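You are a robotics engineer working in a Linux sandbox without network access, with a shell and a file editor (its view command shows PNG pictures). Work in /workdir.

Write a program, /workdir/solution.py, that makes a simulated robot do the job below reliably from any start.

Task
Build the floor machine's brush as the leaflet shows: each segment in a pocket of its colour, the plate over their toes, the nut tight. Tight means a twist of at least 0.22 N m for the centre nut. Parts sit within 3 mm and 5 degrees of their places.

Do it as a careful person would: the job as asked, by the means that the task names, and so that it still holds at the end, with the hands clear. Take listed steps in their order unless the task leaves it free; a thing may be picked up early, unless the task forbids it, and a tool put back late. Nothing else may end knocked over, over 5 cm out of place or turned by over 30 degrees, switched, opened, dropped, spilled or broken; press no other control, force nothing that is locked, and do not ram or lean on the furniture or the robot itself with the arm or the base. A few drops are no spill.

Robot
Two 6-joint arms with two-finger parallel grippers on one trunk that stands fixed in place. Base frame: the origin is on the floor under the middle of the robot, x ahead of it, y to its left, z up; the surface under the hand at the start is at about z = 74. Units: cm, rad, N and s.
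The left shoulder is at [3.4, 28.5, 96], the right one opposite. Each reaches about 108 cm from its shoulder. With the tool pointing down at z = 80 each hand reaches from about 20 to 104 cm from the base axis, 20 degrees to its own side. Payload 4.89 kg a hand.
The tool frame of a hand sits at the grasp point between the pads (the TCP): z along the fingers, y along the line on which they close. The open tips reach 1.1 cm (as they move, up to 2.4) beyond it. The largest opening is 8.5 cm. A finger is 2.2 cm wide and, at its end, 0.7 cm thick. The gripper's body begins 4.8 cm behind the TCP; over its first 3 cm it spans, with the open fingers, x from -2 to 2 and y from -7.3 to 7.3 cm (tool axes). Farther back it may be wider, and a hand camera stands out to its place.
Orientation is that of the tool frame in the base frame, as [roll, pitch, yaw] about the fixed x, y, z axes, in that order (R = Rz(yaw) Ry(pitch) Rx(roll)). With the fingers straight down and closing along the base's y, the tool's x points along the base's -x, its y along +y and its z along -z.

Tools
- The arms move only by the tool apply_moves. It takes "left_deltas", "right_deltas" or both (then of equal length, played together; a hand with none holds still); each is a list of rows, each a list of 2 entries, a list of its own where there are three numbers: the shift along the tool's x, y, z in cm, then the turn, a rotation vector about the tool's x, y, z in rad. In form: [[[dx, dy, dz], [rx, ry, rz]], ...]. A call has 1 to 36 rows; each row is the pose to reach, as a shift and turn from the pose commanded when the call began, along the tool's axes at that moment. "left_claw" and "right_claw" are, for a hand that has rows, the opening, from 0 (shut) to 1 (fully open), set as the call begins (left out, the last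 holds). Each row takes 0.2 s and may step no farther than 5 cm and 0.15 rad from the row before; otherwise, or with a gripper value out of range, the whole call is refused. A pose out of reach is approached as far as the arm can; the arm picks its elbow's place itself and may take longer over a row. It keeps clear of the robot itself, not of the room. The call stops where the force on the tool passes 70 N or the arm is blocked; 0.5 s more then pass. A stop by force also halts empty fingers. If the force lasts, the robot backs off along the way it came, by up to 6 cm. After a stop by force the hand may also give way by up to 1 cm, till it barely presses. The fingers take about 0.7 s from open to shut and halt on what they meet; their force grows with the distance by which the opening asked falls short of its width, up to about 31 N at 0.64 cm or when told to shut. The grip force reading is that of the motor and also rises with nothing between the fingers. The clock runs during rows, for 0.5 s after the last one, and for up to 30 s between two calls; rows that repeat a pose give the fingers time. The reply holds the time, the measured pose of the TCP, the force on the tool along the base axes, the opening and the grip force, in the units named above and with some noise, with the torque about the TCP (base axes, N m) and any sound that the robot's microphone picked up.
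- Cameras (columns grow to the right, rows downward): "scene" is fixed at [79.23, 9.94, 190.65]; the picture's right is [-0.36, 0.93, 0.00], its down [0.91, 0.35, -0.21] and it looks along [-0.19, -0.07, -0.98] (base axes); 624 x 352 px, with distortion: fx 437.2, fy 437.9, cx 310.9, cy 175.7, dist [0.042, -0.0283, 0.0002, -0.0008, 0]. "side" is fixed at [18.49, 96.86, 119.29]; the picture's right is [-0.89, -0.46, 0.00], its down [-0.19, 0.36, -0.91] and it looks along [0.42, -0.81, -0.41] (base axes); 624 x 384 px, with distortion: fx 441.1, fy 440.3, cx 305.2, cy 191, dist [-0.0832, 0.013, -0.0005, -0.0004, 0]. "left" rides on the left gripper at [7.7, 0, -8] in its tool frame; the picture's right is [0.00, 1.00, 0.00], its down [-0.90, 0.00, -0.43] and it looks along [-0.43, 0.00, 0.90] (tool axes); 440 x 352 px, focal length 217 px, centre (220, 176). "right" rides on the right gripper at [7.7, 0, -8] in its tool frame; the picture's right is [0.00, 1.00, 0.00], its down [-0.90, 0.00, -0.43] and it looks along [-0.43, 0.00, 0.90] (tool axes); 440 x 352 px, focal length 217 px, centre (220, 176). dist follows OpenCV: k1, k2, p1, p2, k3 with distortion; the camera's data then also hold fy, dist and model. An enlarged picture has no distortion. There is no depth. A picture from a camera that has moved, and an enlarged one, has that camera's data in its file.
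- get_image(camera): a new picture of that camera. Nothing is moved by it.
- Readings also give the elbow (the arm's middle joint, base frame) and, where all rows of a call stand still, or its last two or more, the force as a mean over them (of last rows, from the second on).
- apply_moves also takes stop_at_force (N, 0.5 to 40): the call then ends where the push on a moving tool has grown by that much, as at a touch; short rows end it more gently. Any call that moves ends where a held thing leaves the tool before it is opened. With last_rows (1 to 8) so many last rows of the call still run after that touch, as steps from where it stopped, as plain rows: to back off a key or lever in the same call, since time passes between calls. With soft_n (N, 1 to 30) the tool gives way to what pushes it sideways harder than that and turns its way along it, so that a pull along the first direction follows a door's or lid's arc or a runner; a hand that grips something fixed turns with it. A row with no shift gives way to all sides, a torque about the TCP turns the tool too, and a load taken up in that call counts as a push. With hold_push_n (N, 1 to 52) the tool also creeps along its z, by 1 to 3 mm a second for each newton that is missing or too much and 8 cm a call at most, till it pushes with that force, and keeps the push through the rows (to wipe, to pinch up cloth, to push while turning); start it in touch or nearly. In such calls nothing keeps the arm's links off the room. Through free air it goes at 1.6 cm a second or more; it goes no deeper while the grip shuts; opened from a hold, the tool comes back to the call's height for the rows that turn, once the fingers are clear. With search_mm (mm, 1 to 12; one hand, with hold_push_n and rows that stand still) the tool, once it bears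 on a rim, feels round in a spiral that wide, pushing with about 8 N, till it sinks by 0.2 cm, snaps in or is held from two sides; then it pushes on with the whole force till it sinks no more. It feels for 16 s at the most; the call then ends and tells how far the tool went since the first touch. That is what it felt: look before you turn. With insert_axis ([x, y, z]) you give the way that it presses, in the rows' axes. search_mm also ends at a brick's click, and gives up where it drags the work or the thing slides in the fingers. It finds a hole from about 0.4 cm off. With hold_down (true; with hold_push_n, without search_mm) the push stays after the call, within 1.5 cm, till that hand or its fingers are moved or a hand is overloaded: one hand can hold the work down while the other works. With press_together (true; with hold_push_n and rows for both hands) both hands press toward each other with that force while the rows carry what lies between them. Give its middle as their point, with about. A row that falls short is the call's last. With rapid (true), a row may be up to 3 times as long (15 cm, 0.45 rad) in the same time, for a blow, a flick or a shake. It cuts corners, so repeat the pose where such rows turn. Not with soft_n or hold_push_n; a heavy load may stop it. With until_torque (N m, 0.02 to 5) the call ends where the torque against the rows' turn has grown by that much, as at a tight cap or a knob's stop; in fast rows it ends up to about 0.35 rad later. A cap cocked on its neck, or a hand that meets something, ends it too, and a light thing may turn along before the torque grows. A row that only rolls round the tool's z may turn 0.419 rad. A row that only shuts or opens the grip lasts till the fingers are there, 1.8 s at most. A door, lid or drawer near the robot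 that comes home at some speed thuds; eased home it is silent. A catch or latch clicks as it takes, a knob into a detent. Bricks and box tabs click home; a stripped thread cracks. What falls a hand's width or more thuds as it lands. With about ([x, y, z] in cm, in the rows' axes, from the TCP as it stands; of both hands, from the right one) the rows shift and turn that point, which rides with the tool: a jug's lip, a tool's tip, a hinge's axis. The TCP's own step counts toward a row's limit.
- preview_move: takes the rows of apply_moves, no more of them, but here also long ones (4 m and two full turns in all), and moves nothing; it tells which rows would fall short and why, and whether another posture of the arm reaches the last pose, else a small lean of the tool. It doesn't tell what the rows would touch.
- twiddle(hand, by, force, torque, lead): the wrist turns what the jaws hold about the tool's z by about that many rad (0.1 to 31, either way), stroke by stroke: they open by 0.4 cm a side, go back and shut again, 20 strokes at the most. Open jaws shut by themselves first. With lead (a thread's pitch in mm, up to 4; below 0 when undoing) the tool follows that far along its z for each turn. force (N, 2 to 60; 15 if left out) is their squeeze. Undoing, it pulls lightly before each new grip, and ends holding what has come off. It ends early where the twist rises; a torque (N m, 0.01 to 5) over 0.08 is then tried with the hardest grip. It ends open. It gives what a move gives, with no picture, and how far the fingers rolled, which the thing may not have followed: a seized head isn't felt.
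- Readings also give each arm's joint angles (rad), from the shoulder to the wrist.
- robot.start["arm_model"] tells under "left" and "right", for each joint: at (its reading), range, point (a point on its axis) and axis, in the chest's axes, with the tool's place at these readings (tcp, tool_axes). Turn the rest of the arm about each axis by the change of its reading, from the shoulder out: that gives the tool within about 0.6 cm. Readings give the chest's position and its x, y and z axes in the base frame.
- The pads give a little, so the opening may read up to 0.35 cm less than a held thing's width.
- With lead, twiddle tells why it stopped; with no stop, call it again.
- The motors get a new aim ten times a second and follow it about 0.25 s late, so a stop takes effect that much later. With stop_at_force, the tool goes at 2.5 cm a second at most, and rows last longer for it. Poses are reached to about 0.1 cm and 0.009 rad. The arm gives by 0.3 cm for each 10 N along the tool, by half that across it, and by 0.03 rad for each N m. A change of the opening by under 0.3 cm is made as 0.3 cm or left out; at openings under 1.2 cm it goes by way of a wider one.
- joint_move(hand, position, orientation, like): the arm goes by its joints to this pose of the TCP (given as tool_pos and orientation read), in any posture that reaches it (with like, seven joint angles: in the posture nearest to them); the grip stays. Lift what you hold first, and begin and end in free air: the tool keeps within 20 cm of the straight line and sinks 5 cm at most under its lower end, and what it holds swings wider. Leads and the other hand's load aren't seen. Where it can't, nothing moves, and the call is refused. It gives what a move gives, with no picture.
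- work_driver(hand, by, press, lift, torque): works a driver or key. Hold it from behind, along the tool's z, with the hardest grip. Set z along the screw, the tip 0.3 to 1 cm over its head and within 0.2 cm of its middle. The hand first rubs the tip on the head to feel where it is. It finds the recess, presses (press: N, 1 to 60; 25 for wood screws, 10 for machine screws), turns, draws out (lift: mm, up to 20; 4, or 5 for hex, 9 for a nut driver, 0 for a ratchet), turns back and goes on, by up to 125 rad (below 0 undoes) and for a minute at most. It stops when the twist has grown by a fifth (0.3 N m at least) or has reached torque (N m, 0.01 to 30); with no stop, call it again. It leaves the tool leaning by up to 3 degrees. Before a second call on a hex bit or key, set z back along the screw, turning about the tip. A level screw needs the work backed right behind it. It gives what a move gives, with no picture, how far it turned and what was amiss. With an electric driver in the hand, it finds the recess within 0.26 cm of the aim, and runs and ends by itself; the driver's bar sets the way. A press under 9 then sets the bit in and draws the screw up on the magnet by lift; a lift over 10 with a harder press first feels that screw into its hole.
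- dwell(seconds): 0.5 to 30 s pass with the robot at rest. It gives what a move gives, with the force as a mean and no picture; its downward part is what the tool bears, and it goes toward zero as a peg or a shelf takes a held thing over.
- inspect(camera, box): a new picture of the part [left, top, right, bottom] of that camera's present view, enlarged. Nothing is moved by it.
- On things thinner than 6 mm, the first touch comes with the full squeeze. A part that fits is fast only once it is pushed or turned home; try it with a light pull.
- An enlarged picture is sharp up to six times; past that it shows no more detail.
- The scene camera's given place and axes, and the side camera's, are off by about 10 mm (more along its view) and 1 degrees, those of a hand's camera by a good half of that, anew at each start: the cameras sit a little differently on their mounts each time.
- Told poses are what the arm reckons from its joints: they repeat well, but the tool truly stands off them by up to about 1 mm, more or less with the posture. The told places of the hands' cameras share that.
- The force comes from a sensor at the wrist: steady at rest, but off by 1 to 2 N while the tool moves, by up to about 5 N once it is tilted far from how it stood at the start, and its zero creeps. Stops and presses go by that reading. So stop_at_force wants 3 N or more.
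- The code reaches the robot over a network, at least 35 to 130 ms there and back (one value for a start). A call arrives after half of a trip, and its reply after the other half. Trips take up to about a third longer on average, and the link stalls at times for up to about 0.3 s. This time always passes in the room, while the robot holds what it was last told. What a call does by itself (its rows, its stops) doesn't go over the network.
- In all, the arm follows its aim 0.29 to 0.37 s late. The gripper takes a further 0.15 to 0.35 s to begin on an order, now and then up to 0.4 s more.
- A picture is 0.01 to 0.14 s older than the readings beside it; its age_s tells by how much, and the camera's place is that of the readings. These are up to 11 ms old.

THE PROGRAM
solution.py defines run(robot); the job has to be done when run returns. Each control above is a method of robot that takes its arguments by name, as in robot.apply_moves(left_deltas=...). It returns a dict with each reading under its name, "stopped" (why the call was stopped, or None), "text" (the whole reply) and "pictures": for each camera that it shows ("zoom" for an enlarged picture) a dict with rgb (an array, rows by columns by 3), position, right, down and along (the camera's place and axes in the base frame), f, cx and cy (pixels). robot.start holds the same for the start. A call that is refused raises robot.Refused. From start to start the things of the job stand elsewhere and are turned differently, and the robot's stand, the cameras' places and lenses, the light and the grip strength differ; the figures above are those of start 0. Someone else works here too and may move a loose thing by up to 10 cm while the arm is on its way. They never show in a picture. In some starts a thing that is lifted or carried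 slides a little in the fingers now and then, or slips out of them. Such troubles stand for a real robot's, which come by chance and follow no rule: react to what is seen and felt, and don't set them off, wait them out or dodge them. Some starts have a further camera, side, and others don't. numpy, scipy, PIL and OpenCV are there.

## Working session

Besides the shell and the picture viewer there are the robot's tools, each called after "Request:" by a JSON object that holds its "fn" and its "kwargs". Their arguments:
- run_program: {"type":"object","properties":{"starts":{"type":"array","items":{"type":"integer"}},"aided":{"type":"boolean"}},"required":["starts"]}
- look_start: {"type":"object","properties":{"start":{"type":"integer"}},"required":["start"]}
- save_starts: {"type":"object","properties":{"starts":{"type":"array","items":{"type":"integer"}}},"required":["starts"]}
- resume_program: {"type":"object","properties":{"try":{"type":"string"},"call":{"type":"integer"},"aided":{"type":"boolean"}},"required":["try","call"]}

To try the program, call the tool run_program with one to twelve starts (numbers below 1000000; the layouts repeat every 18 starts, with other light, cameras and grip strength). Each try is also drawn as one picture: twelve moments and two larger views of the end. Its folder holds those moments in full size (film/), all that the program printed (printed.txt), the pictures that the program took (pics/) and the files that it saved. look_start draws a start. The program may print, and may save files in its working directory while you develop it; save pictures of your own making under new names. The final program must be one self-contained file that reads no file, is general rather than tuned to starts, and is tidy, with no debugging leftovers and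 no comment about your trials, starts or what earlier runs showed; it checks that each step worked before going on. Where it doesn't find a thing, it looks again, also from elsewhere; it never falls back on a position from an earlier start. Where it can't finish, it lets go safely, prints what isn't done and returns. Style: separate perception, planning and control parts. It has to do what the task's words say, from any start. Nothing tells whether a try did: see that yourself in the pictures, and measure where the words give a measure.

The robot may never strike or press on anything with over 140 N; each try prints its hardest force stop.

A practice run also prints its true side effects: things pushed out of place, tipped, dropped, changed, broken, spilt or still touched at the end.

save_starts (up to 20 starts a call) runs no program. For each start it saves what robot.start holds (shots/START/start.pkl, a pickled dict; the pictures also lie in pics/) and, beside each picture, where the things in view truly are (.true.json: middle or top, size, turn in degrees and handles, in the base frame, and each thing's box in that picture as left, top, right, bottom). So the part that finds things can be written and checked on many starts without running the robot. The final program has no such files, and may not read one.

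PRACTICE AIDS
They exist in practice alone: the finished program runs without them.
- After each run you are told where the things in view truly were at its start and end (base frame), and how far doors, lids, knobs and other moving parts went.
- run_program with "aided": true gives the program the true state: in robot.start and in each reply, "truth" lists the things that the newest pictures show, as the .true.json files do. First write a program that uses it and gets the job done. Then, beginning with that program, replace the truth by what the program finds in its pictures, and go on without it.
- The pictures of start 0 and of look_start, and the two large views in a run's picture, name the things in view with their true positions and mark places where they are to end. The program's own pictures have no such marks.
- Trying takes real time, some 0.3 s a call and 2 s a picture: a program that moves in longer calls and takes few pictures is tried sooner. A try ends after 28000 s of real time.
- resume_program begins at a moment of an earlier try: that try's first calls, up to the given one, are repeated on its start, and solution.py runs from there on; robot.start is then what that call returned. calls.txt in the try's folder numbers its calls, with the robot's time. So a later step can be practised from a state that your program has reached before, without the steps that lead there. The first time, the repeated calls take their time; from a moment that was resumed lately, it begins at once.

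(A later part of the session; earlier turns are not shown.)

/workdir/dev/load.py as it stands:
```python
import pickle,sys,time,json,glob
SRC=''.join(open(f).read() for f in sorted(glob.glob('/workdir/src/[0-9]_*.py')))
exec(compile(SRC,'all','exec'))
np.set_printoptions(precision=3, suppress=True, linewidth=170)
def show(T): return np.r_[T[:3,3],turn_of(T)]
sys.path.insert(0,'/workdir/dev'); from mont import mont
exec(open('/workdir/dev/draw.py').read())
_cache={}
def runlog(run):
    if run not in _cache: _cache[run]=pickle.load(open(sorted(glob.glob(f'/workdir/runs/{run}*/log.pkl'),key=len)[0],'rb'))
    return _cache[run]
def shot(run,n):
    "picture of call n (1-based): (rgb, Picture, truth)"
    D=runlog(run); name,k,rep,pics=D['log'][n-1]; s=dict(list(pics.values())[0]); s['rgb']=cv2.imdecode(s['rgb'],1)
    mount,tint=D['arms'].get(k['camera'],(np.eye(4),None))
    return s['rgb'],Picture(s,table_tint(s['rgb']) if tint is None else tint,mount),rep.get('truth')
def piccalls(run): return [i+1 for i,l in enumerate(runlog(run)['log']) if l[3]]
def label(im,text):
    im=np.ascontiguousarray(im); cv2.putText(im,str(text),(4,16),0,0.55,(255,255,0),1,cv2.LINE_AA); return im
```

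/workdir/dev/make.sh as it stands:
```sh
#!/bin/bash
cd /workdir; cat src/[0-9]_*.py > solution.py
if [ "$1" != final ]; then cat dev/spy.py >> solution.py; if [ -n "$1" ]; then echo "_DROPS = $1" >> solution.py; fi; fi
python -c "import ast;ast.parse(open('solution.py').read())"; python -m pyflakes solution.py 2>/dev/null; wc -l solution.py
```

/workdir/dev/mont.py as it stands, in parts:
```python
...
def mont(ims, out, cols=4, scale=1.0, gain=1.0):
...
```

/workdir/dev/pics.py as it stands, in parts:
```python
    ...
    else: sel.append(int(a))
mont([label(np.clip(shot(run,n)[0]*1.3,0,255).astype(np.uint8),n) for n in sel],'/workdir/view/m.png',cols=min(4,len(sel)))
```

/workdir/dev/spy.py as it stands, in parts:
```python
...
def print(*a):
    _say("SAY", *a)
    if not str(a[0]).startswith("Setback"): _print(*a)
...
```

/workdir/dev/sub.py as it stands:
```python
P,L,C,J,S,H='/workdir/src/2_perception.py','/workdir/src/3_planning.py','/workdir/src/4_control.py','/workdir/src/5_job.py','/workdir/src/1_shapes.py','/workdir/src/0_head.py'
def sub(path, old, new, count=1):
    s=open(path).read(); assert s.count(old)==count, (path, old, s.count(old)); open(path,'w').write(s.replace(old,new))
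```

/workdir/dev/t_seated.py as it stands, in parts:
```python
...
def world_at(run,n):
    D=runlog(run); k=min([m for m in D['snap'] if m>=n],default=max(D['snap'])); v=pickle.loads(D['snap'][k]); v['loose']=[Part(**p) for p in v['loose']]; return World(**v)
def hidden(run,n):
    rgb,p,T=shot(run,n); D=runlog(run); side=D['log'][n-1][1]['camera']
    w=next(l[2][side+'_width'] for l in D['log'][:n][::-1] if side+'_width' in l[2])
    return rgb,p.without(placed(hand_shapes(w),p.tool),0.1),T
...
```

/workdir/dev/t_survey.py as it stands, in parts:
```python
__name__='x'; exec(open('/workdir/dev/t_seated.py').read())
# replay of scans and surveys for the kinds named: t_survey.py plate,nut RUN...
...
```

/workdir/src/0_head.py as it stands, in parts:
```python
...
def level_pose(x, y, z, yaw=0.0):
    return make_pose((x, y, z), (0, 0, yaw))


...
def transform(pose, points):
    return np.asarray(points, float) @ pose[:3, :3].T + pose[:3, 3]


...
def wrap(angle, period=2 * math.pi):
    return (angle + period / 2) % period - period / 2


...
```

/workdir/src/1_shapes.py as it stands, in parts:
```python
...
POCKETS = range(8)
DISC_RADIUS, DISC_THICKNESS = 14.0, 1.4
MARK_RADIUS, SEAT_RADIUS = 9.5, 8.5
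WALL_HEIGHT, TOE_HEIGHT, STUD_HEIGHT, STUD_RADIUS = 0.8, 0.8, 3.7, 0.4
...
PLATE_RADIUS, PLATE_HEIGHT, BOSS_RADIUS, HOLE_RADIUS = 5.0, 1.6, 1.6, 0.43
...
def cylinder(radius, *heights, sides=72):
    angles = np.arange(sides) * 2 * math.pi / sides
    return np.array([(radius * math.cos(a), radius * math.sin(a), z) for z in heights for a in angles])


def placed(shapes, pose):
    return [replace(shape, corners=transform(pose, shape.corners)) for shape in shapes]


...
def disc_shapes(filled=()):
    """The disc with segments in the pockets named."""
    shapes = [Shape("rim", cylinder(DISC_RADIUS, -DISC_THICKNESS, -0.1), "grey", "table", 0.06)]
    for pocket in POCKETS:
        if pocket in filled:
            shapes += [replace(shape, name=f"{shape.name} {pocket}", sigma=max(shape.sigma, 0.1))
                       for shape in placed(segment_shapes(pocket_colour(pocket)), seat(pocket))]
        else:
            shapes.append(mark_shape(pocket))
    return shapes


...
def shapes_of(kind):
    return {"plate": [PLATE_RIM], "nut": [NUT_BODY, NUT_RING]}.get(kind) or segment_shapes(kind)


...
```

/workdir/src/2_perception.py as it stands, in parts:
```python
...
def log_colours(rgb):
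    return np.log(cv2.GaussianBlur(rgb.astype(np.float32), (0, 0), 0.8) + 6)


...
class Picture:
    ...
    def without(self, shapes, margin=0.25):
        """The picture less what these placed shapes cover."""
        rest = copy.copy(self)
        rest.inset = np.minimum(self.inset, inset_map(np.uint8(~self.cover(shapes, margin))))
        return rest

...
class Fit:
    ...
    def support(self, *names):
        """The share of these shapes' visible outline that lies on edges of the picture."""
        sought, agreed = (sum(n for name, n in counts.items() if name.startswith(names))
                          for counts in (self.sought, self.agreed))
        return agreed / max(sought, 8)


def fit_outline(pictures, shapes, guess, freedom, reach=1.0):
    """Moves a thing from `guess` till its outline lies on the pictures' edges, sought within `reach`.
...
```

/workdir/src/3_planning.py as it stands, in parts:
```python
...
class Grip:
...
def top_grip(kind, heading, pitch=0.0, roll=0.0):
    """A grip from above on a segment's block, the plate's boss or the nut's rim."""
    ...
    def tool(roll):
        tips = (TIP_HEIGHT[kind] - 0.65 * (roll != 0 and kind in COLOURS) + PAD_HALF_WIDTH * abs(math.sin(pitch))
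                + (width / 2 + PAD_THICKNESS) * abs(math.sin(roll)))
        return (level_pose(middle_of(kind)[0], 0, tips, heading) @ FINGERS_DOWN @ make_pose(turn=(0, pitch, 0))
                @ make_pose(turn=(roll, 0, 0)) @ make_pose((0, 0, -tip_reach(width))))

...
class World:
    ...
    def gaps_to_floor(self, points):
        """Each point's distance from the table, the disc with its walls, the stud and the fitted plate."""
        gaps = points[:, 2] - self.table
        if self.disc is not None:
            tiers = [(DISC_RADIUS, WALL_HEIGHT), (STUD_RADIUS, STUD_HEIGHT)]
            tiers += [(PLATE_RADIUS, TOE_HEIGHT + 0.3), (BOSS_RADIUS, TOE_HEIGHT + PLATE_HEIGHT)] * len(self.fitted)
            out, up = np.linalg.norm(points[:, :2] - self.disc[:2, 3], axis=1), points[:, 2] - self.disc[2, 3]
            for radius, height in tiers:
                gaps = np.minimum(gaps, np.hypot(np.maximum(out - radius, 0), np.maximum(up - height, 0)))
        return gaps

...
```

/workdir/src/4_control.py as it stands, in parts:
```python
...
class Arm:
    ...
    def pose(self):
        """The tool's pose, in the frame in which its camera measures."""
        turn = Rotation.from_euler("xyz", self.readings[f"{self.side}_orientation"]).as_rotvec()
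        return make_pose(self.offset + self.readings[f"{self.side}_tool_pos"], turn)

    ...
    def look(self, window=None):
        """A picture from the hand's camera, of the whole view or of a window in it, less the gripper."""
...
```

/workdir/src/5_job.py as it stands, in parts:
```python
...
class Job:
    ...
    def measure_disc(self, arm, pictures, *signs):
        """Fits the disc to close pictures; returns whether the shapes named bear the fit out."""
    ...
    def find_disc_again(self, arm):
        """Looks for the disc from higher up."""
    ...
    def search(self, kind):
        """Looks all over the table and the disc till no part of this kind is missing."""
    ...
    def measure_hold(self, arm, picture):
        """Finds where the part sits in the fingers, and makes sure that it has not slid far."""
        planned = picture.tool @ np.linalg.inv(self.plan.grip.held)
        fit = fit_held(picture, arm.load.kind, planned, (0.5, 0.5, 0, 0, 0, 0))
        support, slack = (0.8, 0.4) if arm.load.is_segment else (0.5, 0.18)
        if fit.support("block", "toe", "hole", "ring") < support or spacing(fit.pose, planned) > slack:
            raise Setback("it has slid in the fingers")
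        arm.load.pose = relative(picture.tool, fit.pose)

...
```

```bash
cd /workdir && grep -n "def fit_on_stud" -A9 runs/013_start10/solution.py | tail -7; grep -n "def press_home" -A16 runs/012_start3/solution.py | tail -12; for r in 013_start10 013_start16 015_start18 015_start22 015_start24 015_start26; do echo $r; grep -v _claw runs/$r/trace.txt | awk '/PICK plate/{f=1} f' | grep -m1 -B4 -A3 SPIRAL | grep -v "^--" | cut -c1-130; done
```

```text
1731-        for _ in range(3):
1732-            self.view(arm, world.disc[:3, 3], 27, 0.03 if arm.load.kind == "plate" else 0.2)
1733-            self.measure_hold(arm, arm.look(FINGERS_WINDOW))
1734-            if not self.measure_disc(arm, [arm.look()], "rim"):
1735-                self.find_disc_again(arm)
1736-                continue
1737-            heading = yaw_of(arm.pose @ arm.load.pose)
1663-        goal = place @ np.linalg.inv(arm.load.pose)
1664-
1665-        def press(force):
1666-            return arm.feel_to(shifted(arm.pose, (goal[2, 3] - 0.9 - arm.pose[2, 3]) * UP), force, 0.15)
1667-
1668-        self.go(arm, shifted(goal, max(self.world.table + LIFT - place[2, 3], clear + 3) * UP))
1669-        arm.shift_to(shifted(goal, (clear + 1.5) * UP))
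1670-        arm.shift_to(shifted(goal, clear * UP), 0.8)
1671-        arm.feel_to(shifted(goal, -0.7 * UP), 7, 0.15)
1672-        if slack < arm.pose[2, 3] - goal[2, 3] < clear - 0.2:
1673-            arm.feel_for_hole(9, 3)
1674-            if arm.pose[2, 3] - goal[2, 3] > slack:
013_start10
[272 572s] seen [('plate', '(96.88,40.04,73.95,0.0)', 1.99, ([96.8, 40.2, 74.8], 116.0, 0))]
[278 585s] held [ 8 -1] 1.0 (64.59,4.52,91.64,0.2) ([64.4, 4.6, 92.5], 116.0, 0)
[279 585s] disc True (70.98,7.12,75.35,-7.7) ([71.0, 7.1, 76.5], 83.0, 0)
[283 592s]    apply_moves {'stop_at_force': 7} [70.8, 7.15, 81.96] w 3.2 stopped in row 7 (left hand): force 
[283 592s] SPIRAL
[284 597s]    apply_moves {'hold_push_n': 9, 'search_mm': 3} [70.95, 7.11, 79.06] w 3.2 stopped in row 20 (left hand): it sank and
[284 597s] home True [ 0.09 -0.06  0.04]
[288 602s] disc True (70.87,7.11,75.35,-7.3) ([71.0, 7.1, 76.5], 83.0, 0)
013_start16
[181 371s] seen [('plate', '(90.32,28.78,74.02,0.0)', 1.98, ([90.2, 28.8, 74.8], -103.0, 0))]
[187 384s] held [-12  -4] 0.91 (55.39,-15.26,91.38,0.0) ([55.4, -15.2, 92.2], -103.0, 0)
[188 384s] disc True (61.99,-12.39,75.42,23.6) ([61.9, -12.4, 76.5], -67.0, 0)
[192 393s]    apply_moves {'stop_at_force': 7} [62.02, -12.41, 80.65] w 3.19 stopped in row 17 (left hand): force 
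[192 393s] SPIRAL
[193 411s]    apply_moves {'hold_push_n': 9, 'search_mm': 3} [62.2, -12.59, 78.89] w 3.19  
[193 411s] home True [ 0.16 -0.26 -0.21]
[197 417s] disc True (62.16,-12.48,75.42,22.4) ([62.1, -12.5, 76.5], -68.0, 0)
015_start18
[234 518s] seen [('plate', '(58.68,53.20,73.98,0.0)', 2.0, ([58.8, 53.2, 74.8], 55.0, 0))]
[239 528s] held [ 0 -3] 1.0 (58.70,53.18,81.91,109.5) ([58.8, 53.1, 82.7], 55.0, 0)
[241 531s] disc True (55.16,7.76,75.38,4.1) ([55.2, 7.8, 76.5], 4.0, 0)
[244 538s]    apply_moves {'stop_at_force': 7} [55.23, 7.82, 80.69] w 3.18 stopped in row 16 (left hand): force 
[244 538s] SPIRAL
[245 544s]    apply_moves {'hold_push_n': 9, 'search_mm': 3} [55.1, 7.82, 79.01] w 3.18 stopped in row 20 (left hand): it sank and
[245 544s] home True [ 0.01  0.07 -0.03]
[248 552s] PICK nut (66.22,-16.73,74.78,y0,t0) right pocket None  w 3.7 lean 0 0 up 3.2
015_start22
[265 596s] seen [('plate', '(80.03,30.00,74.03,0.0)', 2.0, ([80.1, 29.9, 74.8], 111.0, 0))]
[270 607s] held [3 2] 1.0 (79.93,29.97,82.06,151.1) ([80.0, 29.9, 82.8], 111.0, 0)
[272 610s] disc True (75.45,5.95,75.43,0.3) ([75.5, 6.0, 76.5], -90.0, 0)
[275 617s]    apply_moves {'stop_at_force': 7} [75.46, 5.88, 80.71] w 3.04 stopped in row 16 (left hand): force 
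[275 617s] SPIRAL
[276 621s]    apply_moves {'hold_push_n': 9, 'search_mm': 3} [75.51, 5.9, 79.11] w 3.04 stopped in row 18 (left hand): it sank and
[276 621s] home True [-0.    0.02 -0.  ]
[279 630s] PICK nut (99.15,-21.08,74.83,y0,t0) right pocket None relay w 3.7 lean 14 14 up 106.9
015_start24
[392 895s] seen [('plate', '(67.42,7.94,74.00,0.0)', 2.0, ([67.5, 8.0, 74.8], 97.0, 0))]
[397 905s] held [-3 -3] 0.91 (67.43,7.97,81.96,124.0) ([67.5, 7.9, 82.7], 97.0, 1)
[399 907s] disc True (56.62,-11.56,75.40,10.3) ([56.7, -11.5, 76.5], -80.0, 0)
[402 915s]    apply_moves {'stop_at_force': 7} [56.65, -11.52, 80.7] w 3.17 stopped in row 17 (left hand): force 
[402 915s] SPIRAL
[403 921s]    apply_moves {'hold_push_n': 9, 'search_mm': 3} [56.56, -11.53, 79.08] w 3.13 stopped in row 20 (left hand): it sank 
[403 921s] home True [-0.01  0.05 -0.01]
[406 929s] PICK nut (68.37,-43.85,74.80,y0,t0) right pocket None  w 3.7 lean 0 0 up 2.1
015_start26
[238 484s] seen [('plate', '(64.47,30.50,73.99,0.0)', 2.0, ([64.5, 30.5, 74.8], 95.0, 0))]
[243 494s] held [ 9 -3] 1.0 (64.39,30.43,81.97,-109.7) ([64.4, 30.5, 82.7], 95.0, 0)
[245 496s] disc True (59.29,8.35,75.39,6.5) ([59.3, 8.3, 76.5], -83.0, 0)
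[248 503s]    apply_moves {'stop_at_force': 7} [59.31, 8.36, 80.71] w 3.16 stopped in row 15 (left hand): force 
[248 503s] SPIRAL
[249 507s]    apply_moves {'hold_push_n': 9, 'search_mm': 3} [59.3, 8.33, 79.12] w 3.16 stopped in row 16 (left hand): it sank and
[249 507s] home True [0.05 0.01 0.07]
[252 515s] PICK nut (84.20,-22.42,74.79,y0,t0) right pocket None  w 3.7 lean 0 0 up 2.9
```

```bash
cd /workdir && cat > /tmp/a.py <<'EOF'
__name__='x'; exec(open('/workdir/dev/t_seated.py').read())
ims=[]
for r,n in (('015_start29',547),('015_start22',343)):
    rgb,p,t=hidden(r,n); g=lambda m: np.repeat((m*255).astype(np.uint8)[...,None],3,2)
    ims+=[label(rgb,n),g(p.maps['table'])]
    lg=log_colours(rgb)-runlog(r)['arms'][runlog(r)['log'][n-1][1]['camera']][1]
    for v,u in ((130,20),(130,80),(130,420),(300,220)): print(r,(v,u),lg[v,u].round(2))
mont(ims,'/workdir/view/m.png',cols=4)
EOF
python /tmp/a.py
```

```text
015_start29 (130, 20) [0.14 0.09 0.13]
015_start29 (130, 80) [-0.01 -0.18 -0.01]
015_start29 (130, 420) [0.05 0.04 0.05]
015_start29 (300, 220) [-2.15 -2.02 -1.28]
015_start22 (130, 20) [0.29 0.28 0.29]
015_start22 (130, 80) [ 0.05 -0.12  0.04]
015_start22 (130, 420) [ 0.   -0.   -0.01]
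015_start22 (300, 220) [-2.34 -2.09 -1.32]
```

View /workdir/view/m.png

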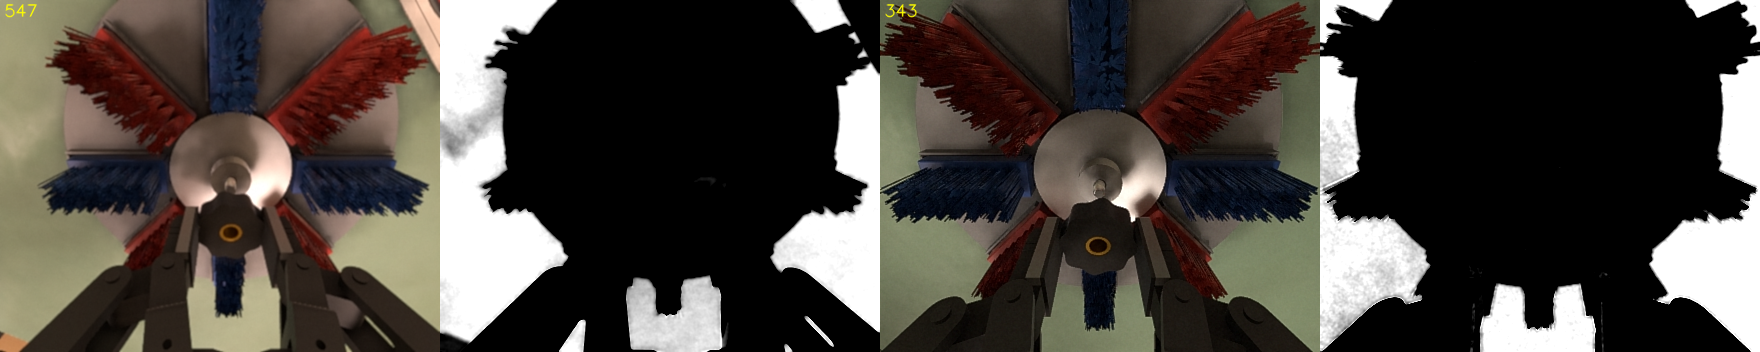

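```bash
cd /workdir && cat > /tmp/a.py <<'EOF'
__name__='x'; exec(open('/workdir/dev/t_seated.py').read())
import collections
R=collections.defaultdict(list)
for f in sorted(glob.glob('/workdir/runs/01[45]_*/trace.txt')):
    run=f.split('/')[-2]; D=runlog(run); lines=open(f).read().split('\n'); kind=None; cnt=collections.Counter()
    for i,l in enumerate(lines):
        m=re.search(r'PICK (\w+)',l)
        if m: kind=m[1]
        m=re.match(r'\[(\d+) \d+s\] disc (\w+) \((.*?)\) \(\[(.*?)\]',l)
        if not m: continue
        n=int(m[1])
        if D['log'][n-1][0]!='get_image': continue
        tag='hover '+kind if 'held' in lines[i-1] or 'held' in lines[i-2] else 'check' if 'checked' in lines[i+1] else None
        if not tag or cnt[tag]>2: continue
        cnt[tag]+=1
        rgb,p,t=hidden(run,n); w=world_at(run,n); true=np.array(eval(m[4]))[:2]
        if tag!='check':
            w.filled=set(range(8)); p=p.without(placed(shapes_of(kind),p.tool@np.linalg.inv(top_grip(kind,0).held)))
        else: w.filled=set(range(8)) if kind in('plate','nut') else w.filled
        guess=level_pose(*(true+0.1),w.disc[2,3],math.radians(float(m[3].split(',')[3])))
        row=[]
        for fz in (0,0.3):
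            fit=fit_outline([p],disc_shapes(w.filled),guess,(1,1,fz,0,0,0.1),0.7); row+=[np.hypot(*(fit.pose[:2,3]-true)),fit.support('rim'),fit.pose[2,3]-guess[2,3]]
        R[tag].append(row)
    _cache.clear()
for k,v in R.items():
    v=np.array(v); print(k,len(v),'mean',v.mean(0).round(2),'min',v.min(0).round(2),'max',v.max(0).round(2))
EOF
python /tmp/a.py
```

```text
check 42 mean [0.11 0.97 0.   0.11 0.99 0.2 ] min [0.03 0.83 0.   0.02 0.88 0.06] max [0.23 1.   0.   0.26 1.   0.26]
hover plate 14 mean [0.1  0.96 0.   0.09 0.98 0.08] min [0.02 0.85 0.   0.04 0.86 0.02] max [0.15 1.   0.   0.13 1.   0.15]
hover nut 12 mean [0.13 0.69 0.   0.15 0.94 0.14] min [0.03 0.43 0.   0.04 0.87 0.04] max [0.26 0.98 0.   0.26 1.   0.25]
hover blue 3 mean [0.14 0.96 0.   0.1  0.97 0.18] min [0.1  0.89 0.   0.07 0.9  0.14] max [0.17 0.99 0.   0.13 1.   0.21]
```

```bash
cd /workdir && cat > /tmp/e.py <<'EOF'
exec(open('dev/sub.py').read())
sub(S,'cylinder(DISC_RADIUS, -DISC_THICKNESS, -0.1), "grey", "table", 0.06)','cylinder(DISC_RADIUS, -DISC_THICKNESS, 0.0), "grey", "table", 0.08)')
sub(S,'DISC_RADIUS, DISC_THICKNESS = 14.0, 1.4','DISC_RADIUS, DISC_THICKNESS = 14.03, 1.4')
sub(S,'MARK_RADIUS, SEAT_RADIUS = 9.5, 8.5','MARK_RADIUS, SEAT_RADIUS, POCKET_HALF_WIDTH = 9.5, 8.5, 1.9')
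sub(L,'''            tiers = [(DISC_RADIUS, WALL_HEIGHT), (STUD_RADIUS, STUD_HEIGHT)]
            tiers += [(PLATE_RADIUS, TOE_HEIGHT + 0.3), (BOSS_RADIUS, TOE_HEIGHT + PLATE_HEIGHT)] * len(self.fitted)
            out, up = np.linalg.norm(points[:, :2] - self.disc[:2, 3], axis=1), points[:, 2] - self.disc[2, 3]
            for radius, height in tiers:
                gaps = np.minimum(gaps, np.hypot(np.maximum(out - radius, 0), np.maximum(up - height, 0)))
''','''            x, y, z = transform(np.linalg.inv(self.disc), points).T
            out = np.hypot(x, y)
            aside = out * np.abs(np.sin(wrap(np.arctan2(y, x), math.pi / 4)))
            tiers = [(out - DISC_RADIUS, 0), (out - STUD_RADIUS, STUD_HEIGHT),
                     (np.maximum(aside - POCKET_HALF_WIDTH, out - DISC_RADIUS), WALL_HEIGHT)]
            if self.fitted:
                tiers += [(out - PLATE_RADIUS, TOE_HEIGHT + 0.3), (out - BOSS_RADIUS, TOE_HEIGHT + PLATE_HEIGHT)]
            for beyond, height in tiers:
                gaps = np.minimum(gaps, np.hypot(np.maximum(beyond, 0), np.maximum(z - height, 0)))
''')
sub(J,'''            if not self.measure_disc(arm, [arm.look()], "rim"):
                self.find_disc_again(arm)
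                continue
''','''            if not self.measure_disc(arm, [arm.look()], "rim"):
                self.find_disc_again(arm)
''')
sub(J,"(0.8, 0.4) if arm.load.is_segment else (0.5, 0.18)",'{"plate": (0.5, 0.4), "nut": (0.5, 0.2)}.get(arm.load.kind, (0.8, 0.4))')
EOF
python /tmp/e.py; python /tmp/a.py; cat dev/t_rescue.py
```

```text
check 42 mean [0.11 0.99 0.   0.11 0.99 0.04] min [ 0.03  0.88  0.    0.03  0.88 -0.09] max [0.23 1.   0.   0.24 1.   0.1 ]
hover plate 14 mean [ 0.09  0.98  0.    0.09  0.98 -0.04] min [ 0.04  0.85  0.    0.04  0.87 -0.09] max [0.17 1.   0.   0.17 1.   0.03]
hover nut 12 mean [0.15 0.94 0.   0.15 0.95 0.01] min [ 0.05  0.84  0.    0.03  0.88 -0.09] max [0.29 1.   0.   0.29 1.   0.11]
hover blue 3 mean [0.09 0.97 0.   0.09 0.97 0.01] min [ 0.06  0.9   0.    0.06  0.9  -0.02] max [0.12 1.   0.   0.11 1.   0.04]
exec(open('/workdir/dev/load.py').read())
LAY=pickle.load(open('dev/layouts.pkl','rb')); rng=np.random.default_rng(1); chest=make_pose((0,0,96))
for i,(T,leaf,model) in list(LAY.items())[:int(sys.argv[1])]:
    w=World(leaflet=leaf)
    for t in T:
        if 'disc' in t['name']: w.disc=level_pose(*t['centre'][:2],75.4,math.radians(t['yaw']))
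        for k in ('plate','nut'):
            if k in t['name']: w.note(Part(k,level_pose(*t['centre'][:2],74)))
    for t,c in zip([t for t in T if 'segment' in t['name']],['red','blue']*4): w.note(Part(c,level_pose(*t['centre'][:2],74,math.radians(t['yaw']))))
    P=Planner(w,{h:Linkage(model[h],chest) for h in ('left','right')}); line=''; t0=time.time()
    direct=[P.plan(p,0) for p in w.loose]
    line+=' '.join('-' if d is None else f'{d.cost:.0f}' for d in direct)+' | '
    for part in [w.loose_of('red')[0],w.loose_of('blue')[-1],w.loose_of('nut')[0]]:
        w.loose.remove(part)
        pose=part.pose@make_pose((0,2.5 if part.is_segment else 0,1.5 if part.is_segment else 1.75),(1.62,0,0)); q=Part(part.kind,pose,fallen=True,surveyed=True)
        for _ in range(3):
            w.loose.append(q); p=P.relay_plan(q,0 if q.is_segment else None); w.loose.remove(q)
            if p is None: line+='NONE'; break
            spot=P.free_spot(p); line+=f'{p.side[0]}{p.cost:.0f}/w{p.grip.width}/{math.degrees(lean_of(p.grasp)):.0f}>{math.degrees(lean_of(p.rest@p.grip.held)):.0f}'
            if spot is None: line+='NOSPOT'; break
            try:
                balls=hand_balls(p.grip.width,Part(q.kind,np.linalg.inv(p.grip.held)))
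                line+=f"r{len(P.route(p.side,P.risen(p.side,p.lifted,balls,LIFT),shifted(spot@p.grip.held,LIFT*UP),balls))},"
            except Setback as e: line+='NOROUTE'
            if spot[2,2]>0.5: break
            q=Part(q.kind,spot,fallen=True)
        line+='  '; w.loose.append(part)
    print(i,line,f'{time.time()-t0:.0f}s')
```

```bash
cd /workdir && dev/make.sh '{"count":{"red":1,"blue":2},"chance":0.0,"over":0.16,"seed":0,"filled":1}'
```

```text
1989 solution.py
```

Request:
{"fn": "run_program", "kwargs": {"starts": [19,21,23,25,27,30,32,34], "aided": true}}

```text
start 19: the program ran to its end; ended at 1765 s after 740 calls; force stops 0; side effects: none; picture: runs/016_start19/film.png
truly, at the start (base frame, cm): brush disc middle [61.9, -3.7, 76.5], turned 1.0 degrees; brush segment middle [47.2, 18.9, 76.5], turned 76.0 degrees; brush segment middle [89.8, 35.8, 76.5], turned 170.0 degrees; brush segment middle [53.5, -30.5, 76.5], turned -142.0 degrees; brush segment middle [74.1, 21.1, 76.5], turned 180.0 degrees; brush segment middle [68.6, -22.7, 76.5], turned 1.0 degrees; brush segment middle [67.0, -53.3, 76.5], turned 176.0 degrees; brush segment middle [64.2, 28.5, 76.5], turned 96.0 degrees; brush segment middle [71.8, -42.2, 76.5], turned 13.0 degrees; clamp plate middle [88.1, 19.0, 74.8], turned 19.0 degrees; centre nut middle [67.0, -31.3, 74.8], turned 94.0 degrees; brush leaflet middle [91.9, -10.5, 87.3], turned -84.0 degrees
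truly, at the end (base frame, cm): brush disc middle [61.7, -4.2, 76.5], turned 0.0 degrees; brush segment middle [70.2, -4.1, 77.9], turned 1.0 degrees; brush segment middle [55.7, -10.3, 77.9], turned -135.0 degrees; brush segment middle [53.2, -4.2, 77.9], turned -180.0 degrees; brush segment middle [67.7, 1.8, 77.9], turned 46.0 degrees; brush segment middle [61.7, -12.7, 77.9], turned -90.0 degrees; brush segment middle [67.8, -10.2, 77.9], turned -45.0 degrees; brush segment middle [61.6, 4.3, 77.9], turned 91.0 degrees; brush segment middle [55.7, 1.7, 77.9], turned 135.0 degrees; clamp plate middle [61.6, -4.3, 77.0], turned 18.0 degrees; centre nut middle [64.8, -15.4, 77.2], turned 94.0 degrees
truly, parts that move: light switch rocker turns from -7 (shut) to 7 (open) degrees: 7 at the start, 7 to 7 on the way, 7 at the end
Stopped: no nut part was found that the hands can take
Not done: the nut is not tight
calls 740 robot 1765s real 766s

start 21: the program ran to its end; ended at 1019 s after 363 calls; force stops 0; side effects: none; picture: runs/016_start21/film.png
truly, at the start (base frame, cm): brush disc middle [65.5, -9.0, 76.5], turned -90.0 degrees; brush segment middle [57.5, 11.5, 76.5], turned -22.0 degrees; brush segment middle [51.4, 24.4, 76.5], turned 48.0 degrees; brush segment middle [84.6, -41.2, 76.5], turned 26.0 degrees; brush segment middle [62.8, 27.7, 76.5], turned -117.0 degrees; brush segment middle [63.8, -28.4, 76.5], turned 170.0 degrees; brush segment middle [70.8, -44.7, 76.5], turned 90.0 degrees; brush segment middle [79.3, 36.7, 76.5], turned -178.0 degrees; brush segment middle [76.0, -61.4, 76.5], turned 40.0 degrees; clamp plate middle [82.2, 25.6, 74.8], turned -150.0 degrees; centre nut middle [56.3, -42.4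, 74.8], turned 50.0 degrees
truly, at the end (base frame, cm): brush disc middle [65.9, -8.7, 76.5], turned -89.0 degrees; brush segment middle [57.5, -8.9, 78.0], turned -179.0 degrees; brush segment middle [60.0, -14.9, 78.0], turned -134.0 degrees; brush segment middle [66.1, -17.2, 78.0], turned -89.0 degrees; brush segment middle [59.9, -2.8, 78.0], turned 136.0 degrees; brush segment middle [65.8, -0.3, 78.0], turned 91.0 degrees; brush segment middle [72.0, -14.7, 78.0], turned -45.0 degrees; brush segment middle [74.4, -8.7, 78.0], turned 1.0 degrees; brush segment middle [71.9, -2.6, 78.0], turned 46.0 degrees; clamp plate middle [65.9, -8.7, 77.0], turned -157.0 degrees; centre nut middle [65.9, -8.7, 78.6], turned 30.0 degrees
truly, parts that move: light switch rocker turns from -7 (shut) to 7 (open) degrees: 7 at the start, 7 to 7 on the way, 7 at the end
The brush is built.
calls 363 robot 1019s real 491s

start 23: the program ran to its end; ended at 1086 s after 403 calls; force stops 0; side effects: none; picture: runs/016_start23/film.png
truly, at the start (base frame, cm): brush disc middle [77.8, 5.6, 76.5], turned 81.0 degrees; brush segment middle [75.1, 45.7, 76.5], turned 1.0 degrees; brush segment middle [86.3, 49.9, 76.5], turned -82.0 degrees; brush segment middle [86.7, -30.4, 76.5], turned -31.0 degrees; brush segment middle [67.1, 24.7, 76.5], turned -2.0 degrees; brush segment middle [78.8, -17.5, 76.5], turned 142.0 degrees; brush segment middle [64.5, -26.7, 76.5], turned 104.0 degrees; brush segment middle [76.5, 57.7, 76.5], turned 173.0 degrees; brush segment middle [69.4, -36.5, 76.5], turned 152.0 degrees; clamp plate middle [92.7, 33.6, 74.8], turned 51.0 degrees; centre nut middle [87.9, -20.5, 74.8], turned -52.0 degrees
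truly, at the end (base frame, cm): brush disc middle [78.1, 5.8, 76.5], turned 80.0 degrees; brush segment middle [86.5, 4.4, 78.0], turned -10.0 degrees; brush segment middle [85.0, 10.8, 78.0], turned 35.0 degrees; brush segment middle [69.7, 7.3, 78.0], turned 170.0 degrees; brush segment middle [83.0, -1.1, 78.0], turned -54.0 degrees; brush segment middle [76.7, -2.5, 78.0], turned -100.0 degrees; brush segment middle [71.2, 0.9, 78.0], turned -145.0 degrees; brush segment middle [79.6, 14.2, 78.0], turned 80.0 degrees; brush segment middle [73.2, 12.8, 78.0], turned 125.0 degrees; clamp plate middle [78.1, 5.8, 77.0], turned 46.0 degrees; centre nut middle [78.1, 5.8, 78.6], turned -102.0 degrees
The brush is built.
calls 403 robot 1086s real 526s

start 25: the program ran to its end; ended at 1054 s after 391 calls; force stops 0; side effects: none; picture: runs/016_start25/film.png
truly, at the start (base frame, cm): brush disc middle [75.5, -9.0, 76.5], turned -90.0 degrees; brush segment middle [64.0, 12.5, 76.5], turned 131.0 degrees; brush segment middle [77.5, 20.7, 76.5], turned 123.0 degrees; brush segment middle [78.1, -38.4, 76.5], turned -21.0 degrees; brush segment middle [74.8, 11.3, 76.5], turned -157.0 degrees; brush segment middle [75.0, -29.3, 76.5], turned -142.0 degrees; brush segment middle [88.9, -53.1, 76.5], turned -93.0 degrees; brush segment middle [77.8, 35.0, 76.5], turned -44.0 degrees; brush segment middle [69.3, -47.9, 76.5], turned 65.0 degrees; clamp plate middle [92.9, 21.7, 74.8], turned -132.0 degrees; centre nut middle [87.6, -35.4, 74.8], turned 161.0 degrees
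truly, at the end (base frame, cm): brush disc middle [75.4, -9.0, 76.5], turned -90.0 degrees; brush segment middle [75.4, -0.5, 78.0], turned 90.0 degrees; brush segment middle [69.4, -15.0, 78.0], turned -134.0 degrees; brush segment middle [83.9, -8.9, 78.0], turned 0.0 degrees; brush segment middle [69.4, -3.0, 78.0], turned 135.0 degrees; brush segment middle [75.5, -17.5, 78.0], turned -90.0 degrees; brush segment middle [81.5, -15.0, 78.0], turned -45.0 degrees; brush segment middle [66.9, -9.1, 78.0], turned -180.0 degrees; brush segment middle [81.4, -2.9, 78.0], turned 45.0 degrees; clamp plate middle [75.4, -9.0, 77.0], turned -103.0 degrees; centre nut middle [75.4, -9.0, 78.6], turned 113.0 degrees
The brush is built.
calls 391 robot 1054s real 513s

start 27: the program ran to its end; ended at 874 s after 310 calls; force stops 0; side effects: none; picture: runs/016_start27/film.png
truly, at the start (base frame, cm): brush disc middle [50.9, -7.0, 76.5], turned 0.0 degrees; brush segment middle [71.6, 7.2, 76.5], turned 1.0 degrees; brush segment middle [75.5, 33.7, 76.5], turned -90.0 degrees; brush segment middle [64.5, -37.0, 76.5], turned -66.0 degrees; brush segment middle [55.6, 17.9, 76.5], turned 149.0 degrees; brush segment middle [71.1, -17.1, 76.5], turned 169.0 degrees; brush segment middle [57.2, -46.1, 76.5], turned -7.0 degrees; brush segment middle [67.5, 41.3, 76.5], turned 15.0 degrees; brush segment middle [84.1, -32.0, 76.5], turned 21.0 degrees; clamp plate middle [71.9, 20.1, 74.8], turned -2.0 degrees; centre nut middle [50.3, -31.3, 74.8], turned 35.0 degrees
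truly, at the end (base frame, cm): brush disc middle [51.1, -6.8, 76.5], turned 1.0 degrees; brush segment middle [51.0, 1.7, 78.0], turned 90.0 degrees; brush segment middle [57.0, -0.7, 78.0], turned 46.0 degrees; brush segment middle [51.2, -15.3, 78.0], turned -89.0 degrees; brush segment middle [45.2, -12.8, 78.0], turned -134.0 degrees; brush segment middle [42.6, -6.8, 78.0], turned -179.0 degrees; brush segment middle [57.2, -12.7, 78.0], turned -44.0 degrees; brush segment middle [59.6, -6.7, 78.0], turned 1.0 degrees; brush segment middle [45.0, -0.8, 78.0], turned 136.0 degrees; clamp plate middle [51.1, -6.8, 77.0], turned -2.0 degrees; centre nut middle [51.1, -6.8, 78.6], turned -53.0 degrees
truly, parts that move: light switch rocker turns from -7 (shut) to 7 (open) degrees: 7 at the start, 7 to 7 on the way, 7 at the end
The brush is built.
calls 310 robot 874s real 429s

start 30: the program ran to its end; ended at 1022 s after 391 calls; force stops 0; side effects: none; picture: runs/016_start30/film.png
truly, at the start (base frame, cm): brush disc middle [61.0, 2.9, 76.5], turned -118.0 degrees; brush segment middle [65.8, 28.2, 76.5], turned 18.0 degrees; brush segment middle [66.2, 38.6, 76.5], turned 141.0 degrees; brush segment middle [43.0, -29.9, 76.5], turned -127.0 degrees; brush segment middle [49.1, 32.8, 76.5], turned -83.0 degrees; brush segment middle [78.1, -27.9, 76.5], turned 164.0 degrees; brush segment middle [56.6, -33.8, 76.5], turned -119.0 degrees; brush segment middle [73.0, 47.6, 76.5], turned 179.0 degrees; brush segment middle [66.2, -42.5, 76.5], turned 120.0 degrees; clamp plate middle [81.7, 36.3, 74.8], turned 133.0 degrees; centre nut middle [88.4, -25.3, 74.8], turned 27.0 degrees; brush leaflet middle [91.4, 4.6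, 87.3], turned -91.0 degrees
truly, at the end (base frame, cm): brush disc middle [61.0, 2.9, 76.5], turned -118.0 degrees; brush segment middle [68.5, -1.1, 78.0], turned -28.0 degrees; brush segment middle [69.1, 5.3, 78.0], turned 17.0 degrees; brush segment middle [53.4, 6.8, 78.0], turned 152.0 degrees; brush segment middle [52.8, 0.3, 78.0], turned -163.0 degrees; brush segment middle [57.0, -4.6, 78.0], turned -118.0 degrees; brush segment middle [63.5, -5.3, 78.0], turned -73.0 degrees; brush segment middle [64.9, 10.4, 78.0], turned 62.0 degrees; brush segment middle [58.5, 10.9, 78.0], turned 107.0 degrees; clamp plate middle [60.9, 2.8, 77.0], turned 133.0 degrees; centre nut middle [61.0, 2.9, 78.6], turned -16.0 degrees
The brush is built.
calls 391 robot 1022s real 486s

start 32: the program ran to its end; ended at 1045 s after 380 calls; force stops 0; side effects: none; picture: runs/016_start32/film.png
truly, at the start (base frame, cm): brush disc middle [61.5, 3.7, 76.5], turned 84.0 degrees; brush segment middle [68.9, 22.9, 76.5], turned -4.0 degrees; brush segment middle [87.7, 39.1, 76.5], turned -132.0 degrees; brush segment middle [64.8, -19.9, 76.5], turned -96.0 degrees; brush segment middle [58.3, 31.4, 76.5], turned 0.0 degrees; brush segment middle [46.8, -32.1, 76.5], turned 62.0 degrees; brush segment middle [74.9, -39.4, 76.5], turned 104.0 degrees; brush segment middle [68.1, 47.4, 76.5], turned 77.0 degrees; brush segment middle [79.0, -23.6, 76.5], turned 38.0 degrees; clamp plate middle [83.5, 26.0, 74.8], turned -90.0 degrees; centre nut middle [82.3, -39.8, 74.8], turned -110.0 degrees; brush leaflet middle [98.4, 1.0, 87.3], turned -90.0 degrees
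truly, at the end (base frame, cm): brush disc middle [61.4, 4.0, 76.5], turned 84.0 degrees; brush segment middle [60.5, -4.4, 78.0], turned -96.0 degrees; brush segment middle [68.0, 9.4, 78.0], turned 39.0 degrees; brush segment middle [62.3, 12.5, 78.0], turned 84.0 degrees; brush segment middle [54.8, -1.3, 78.0], turned -140.0 degrees; brush segment middle [53.0, 4.9, 78.0], turned 174.0 degrees; brush segment middle [56.0, 10.6, 78.0], turned 129.0 degrees; brush segment middle [69.8, 3.1, 78.0], turned -6.0 degrees; brush segment middle [66.8, -2.6, 78.0], turned -51.0 degrees; clamp plate middle [61.4, 4.0, 77.0], turned -94.0 degrees; centre nut middle [61.4, 4.0, 78.6], turned 174.0 degrees
The brush is built.
calls 380 robot 1045s real 490s

start 34: the program ran to its end; ended at 725 s after 245 calls; force stops 0; side effects: none; picture: runs/016_start34/film.png
truly, at the start (base frame, cm): brush disc middle [61.7, -12.2, 76.5], turned -67.0 degrees; brush segment middle [79.3, 41.9, 76.5], turned 179.0 degrees; brush segment middle [56.2, 46.8, 76.5], turned -170.0 degrees; brush segment middle [71.2, -35.7, 76.5], turned -177.0 degrees; brush segment middle [74.8, 34.2, 76.5], turned 163.0 degrees; brush segment middle [80.3, -49.1, 76.5], turned 28.0 degrees; brush segment middle [68.1, -59.1, 76.5], turned -138.0 degrees; brush segment middle [73.8, 20.8, 76.5], turned -165.0 degrees; brush segment middle [83.0, -38.4, 76.5], turned 34.0 degrees; clamp plate middle [90.2, 28.8, 74.8], turned -103.0 degrees; centre nut middle [57.3, -44.6, 74.8], turned 163.0 degrees
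truly, at the end (base frame, cm): brush disc middle [61.6, -12.2, 76.5], turned -67.0 degrees; brush segment middle [58.3, -4.5, 78.0], turned 114.0 degrees; brush segment middle [64.8, -4.3, 78.0], turned 68.0 degrees; brush segment middle [53.8, -15.7, 78.0], turned -157.0 degrees; brush segment middle [53.7, -9.2, 78.0], turned 158.0 degrees; brush segment middle [65.0, -20.1, 78.0], turned -66.0 degrees; brush segment middle [69.6, -15.4, 78.0], turned -22.0 degrees; brush segment middle [69.4, -8.8, 78.0], turned 24.0 degrees; brush segment middle [58.5, -20.2, 78.0], turned -112.0 degrees; clamp plate middle [61.6, -12.2, 77.0], turned -81.0 degrees; centre nut middle [61.6, -12.2, 78.6], turned 133.0 degrees
truly, parts that move: light switch rocker turns from -7 (shut) to 7 (open) degrees: 7 at the start, 7 to 7 on the way, 7 at the end
The brush is built.
calls 245 robot 725s real 342s
```

```bash
cd /workdir && cat > dev/tr.sh <<'EOF'
#!/bin/bash
# tr.sh RUN [from-pattern] [grep-pattern] [lines]
grep -v _claw /workdir/runs/$1/trace.txt | sed -E 's/ [0-9]+s\]/]/; s/SAY Setback with a (\w+) part/!\1/; s/ pocket / p/' | awk "/${2:-.}/{f=1} f" | grep -E "${3:-DEVDROP|LOCATED|SAY|!|FELT|took|SPIRAL|relay}" | cut -c1-${W:-125} | head -${4:-60}
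EOF
chmod +x dev/tr.sh; dev/tr.sh 016_start19 . "" 80
```

```text
[58] DEVDROP red 17 20
[62] !red: it slipped out of the fingers
[71] LOCATED ('red', '(49.61,12.33,75.45,y-135,t94)', 1.2, ([49.7, 12.3, 75.4], -135.0, 93))
[73] PICK red (49.61,12.33,75.45,y-135,t94) left p0 relay w 7.4 lean 49 45 up 123.7
[79] !red: the fingers met something
[89] LOCATED ('red', '(49.62,12.32,75.44,y-135,t91)', 1.18, ([49.7, 12.3, 75.4], -135.0, 93))
[91] PICK red (49.62,12.32,75.44,y-135,t91) left p0 relay w 7.4 lean 46 45 up 120.0
[97] took True 7.36
[98] !red: it has slid in the fingers
[99] !red: it slipped out of the fingers
[109] LOCATED ('red', '(51.83,10.23,76.99,y-141,t3)', 1.07, ([52.0, 10.1, 76.5], -141.0, 0))
[111] PICK red (51.83,10.23,76.99,y-141,t3) left p0 relay w 7.4 lean 3 0 up 107.6
[116] took True 7.36
[118] !red: it has slid in the fingers
[119] !red: it slipped out of the fingers
[129] LOCATED ('red', '(54.23,5.31,77.61,y172,t94)', 1.17, ([54.3, 5.4, 77.6], 172.0, 94))
[131] PICK red (54.23,5.31,77.61,y172,t94) left p0 relay w 7.4 lean 34 60 up 125.5
[136] took True 7.36
[152] LOCATED ('red', '(53.63,18.08,76.79,y174,t5)', 1.05, ([53.7, 17.9, 76.5], 174.0, 0))
[162] !red: it has slid in the fingers
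[175] !red: it slipped out of the fingers
[185] LOCATED ('red', '(53.35,18.08,76.79,y177,t4)', 1.06, ([53.4, 18.0, 76.5], 177.0, 0))
[195] !red: it slipped out of the fingers
[205] LOCATED ('red', '(53.79,17.12,76.76,y171,t3)', 1.06, ([53.9, 17.0, 76.5], 170.0, 0))
[218] !red: it slipped out of the fingers
[229] LOCATED ('red', '(70.22,-1.66,77.91,y-1,t56)', 0.84, ([70.4, -1.5, 77.3], -1.0, 86))
[232] PICK red (70.22,-1.66,77.91,y-1,t56) right p0 relay w 7.4 lean 28 30 up 112.2
[237] took True 8.01
[254] LOCATED ('red', '(59.73,19.72,75.40,y50,t90)', 1.21, ([59.8, 19.7, 75.4], 50.0, 93))
[258] PICK red (59.73,19.72,75.40,y50,t90) left p0 relay w 7.4 lean 45 45 up 117.1
[264] took True 7.36
[267] !red: it slipped out of the fingers
[277] LOCATED ('red', '(62.34,24.26,76.79,y-28,t7)', 1.05, ([62.6, 24.5, 76.5], -28.0, 0))
[306] !red: it slipped out of the fingers
[316] LOCATED ('red', '(52.64,-30.98,76.72,y-138,t5)', 1.1, ([52.8, -31.1, 76.5], -138.0, 0))
[373] !blue: it slipped out of the fingers
[383] LOCATED ('blue', '(64.18,-55.20,75.37,y139,t96)', 1.2, ([64.2, -55.2, 75.4], 139.0, 93))
[385] PICK blue (64.18,-55.20,75.37,y139,t96) right p1 relay w 7.4 lean 51 45 up 118.1
[390] took True 7.36
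[407] LOCATED ('blue', '(65.40,-54.50,76.65,y138,t1)', 1.08, ([65.5, -54.4, 76.5], 138.0, 0))
[416] DEVDROP blue 16 20
[420] !blue: it slipped out of the fingers
[429] LOCATED ('blue', '(60.58,-22.89,75.46,y-116,t93)', 1.21, ([60.7, -22.9, 75.4], -116.0, 93))
[431] PICK blue (60.58,-22.89,75.46,y-116,t93) right p1 relay w 7.4 lean 48 45 up 128.2
[436] took True 7.36
[453] LOCATED ('blue', '(56.54,-26.58,76.65,y-161,t3)', 1.12, ([56.6, -26.7, 76.5], -161.0, 0))
[463] !blue: it has slid in the fingers
[463] DEVDROP blue 1 18
[466] !blue: it slipped out of the fingers
[475] LOCATED ('blue', '(78.42,-22.39,75.98,y-95,t80)', 1.09, ([78.7, -22.4, 75.4], -94.0, 93))
[477] PICK blue (78.42,-22.39,75.98,y-95,t80) right p1 relay w 7.4 lean 43 38 up 114.9
[482] took True 7.36
[499] LOCATED ('blue', '(74.35,-41.32,76.63,y-91,t2)', 1.11, ([74.4, -41.4, 76.5], -91.0, 0))
[544] !blue: it has slid in the fingers
[560] !blue: it has slid in the fingers
[576] !blue: it has slid in the fingers
[591] !blue: it has slid in the fingers
[606] !blue: it has slid in the fingers
[659] SPIRAL
[663] !nut: it has slid in the fingers
[686] !nut: it has slid in the fingers
[687] !nut: it slipped out of the fingers
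[708] LOCATED None
[715] LOCATED None
[728] LOCATED None
[739] LOCATED None
[739] SAY Stopped: no nut part was found that the hands can take
[740] SAY Not done: the nut is not tight
```

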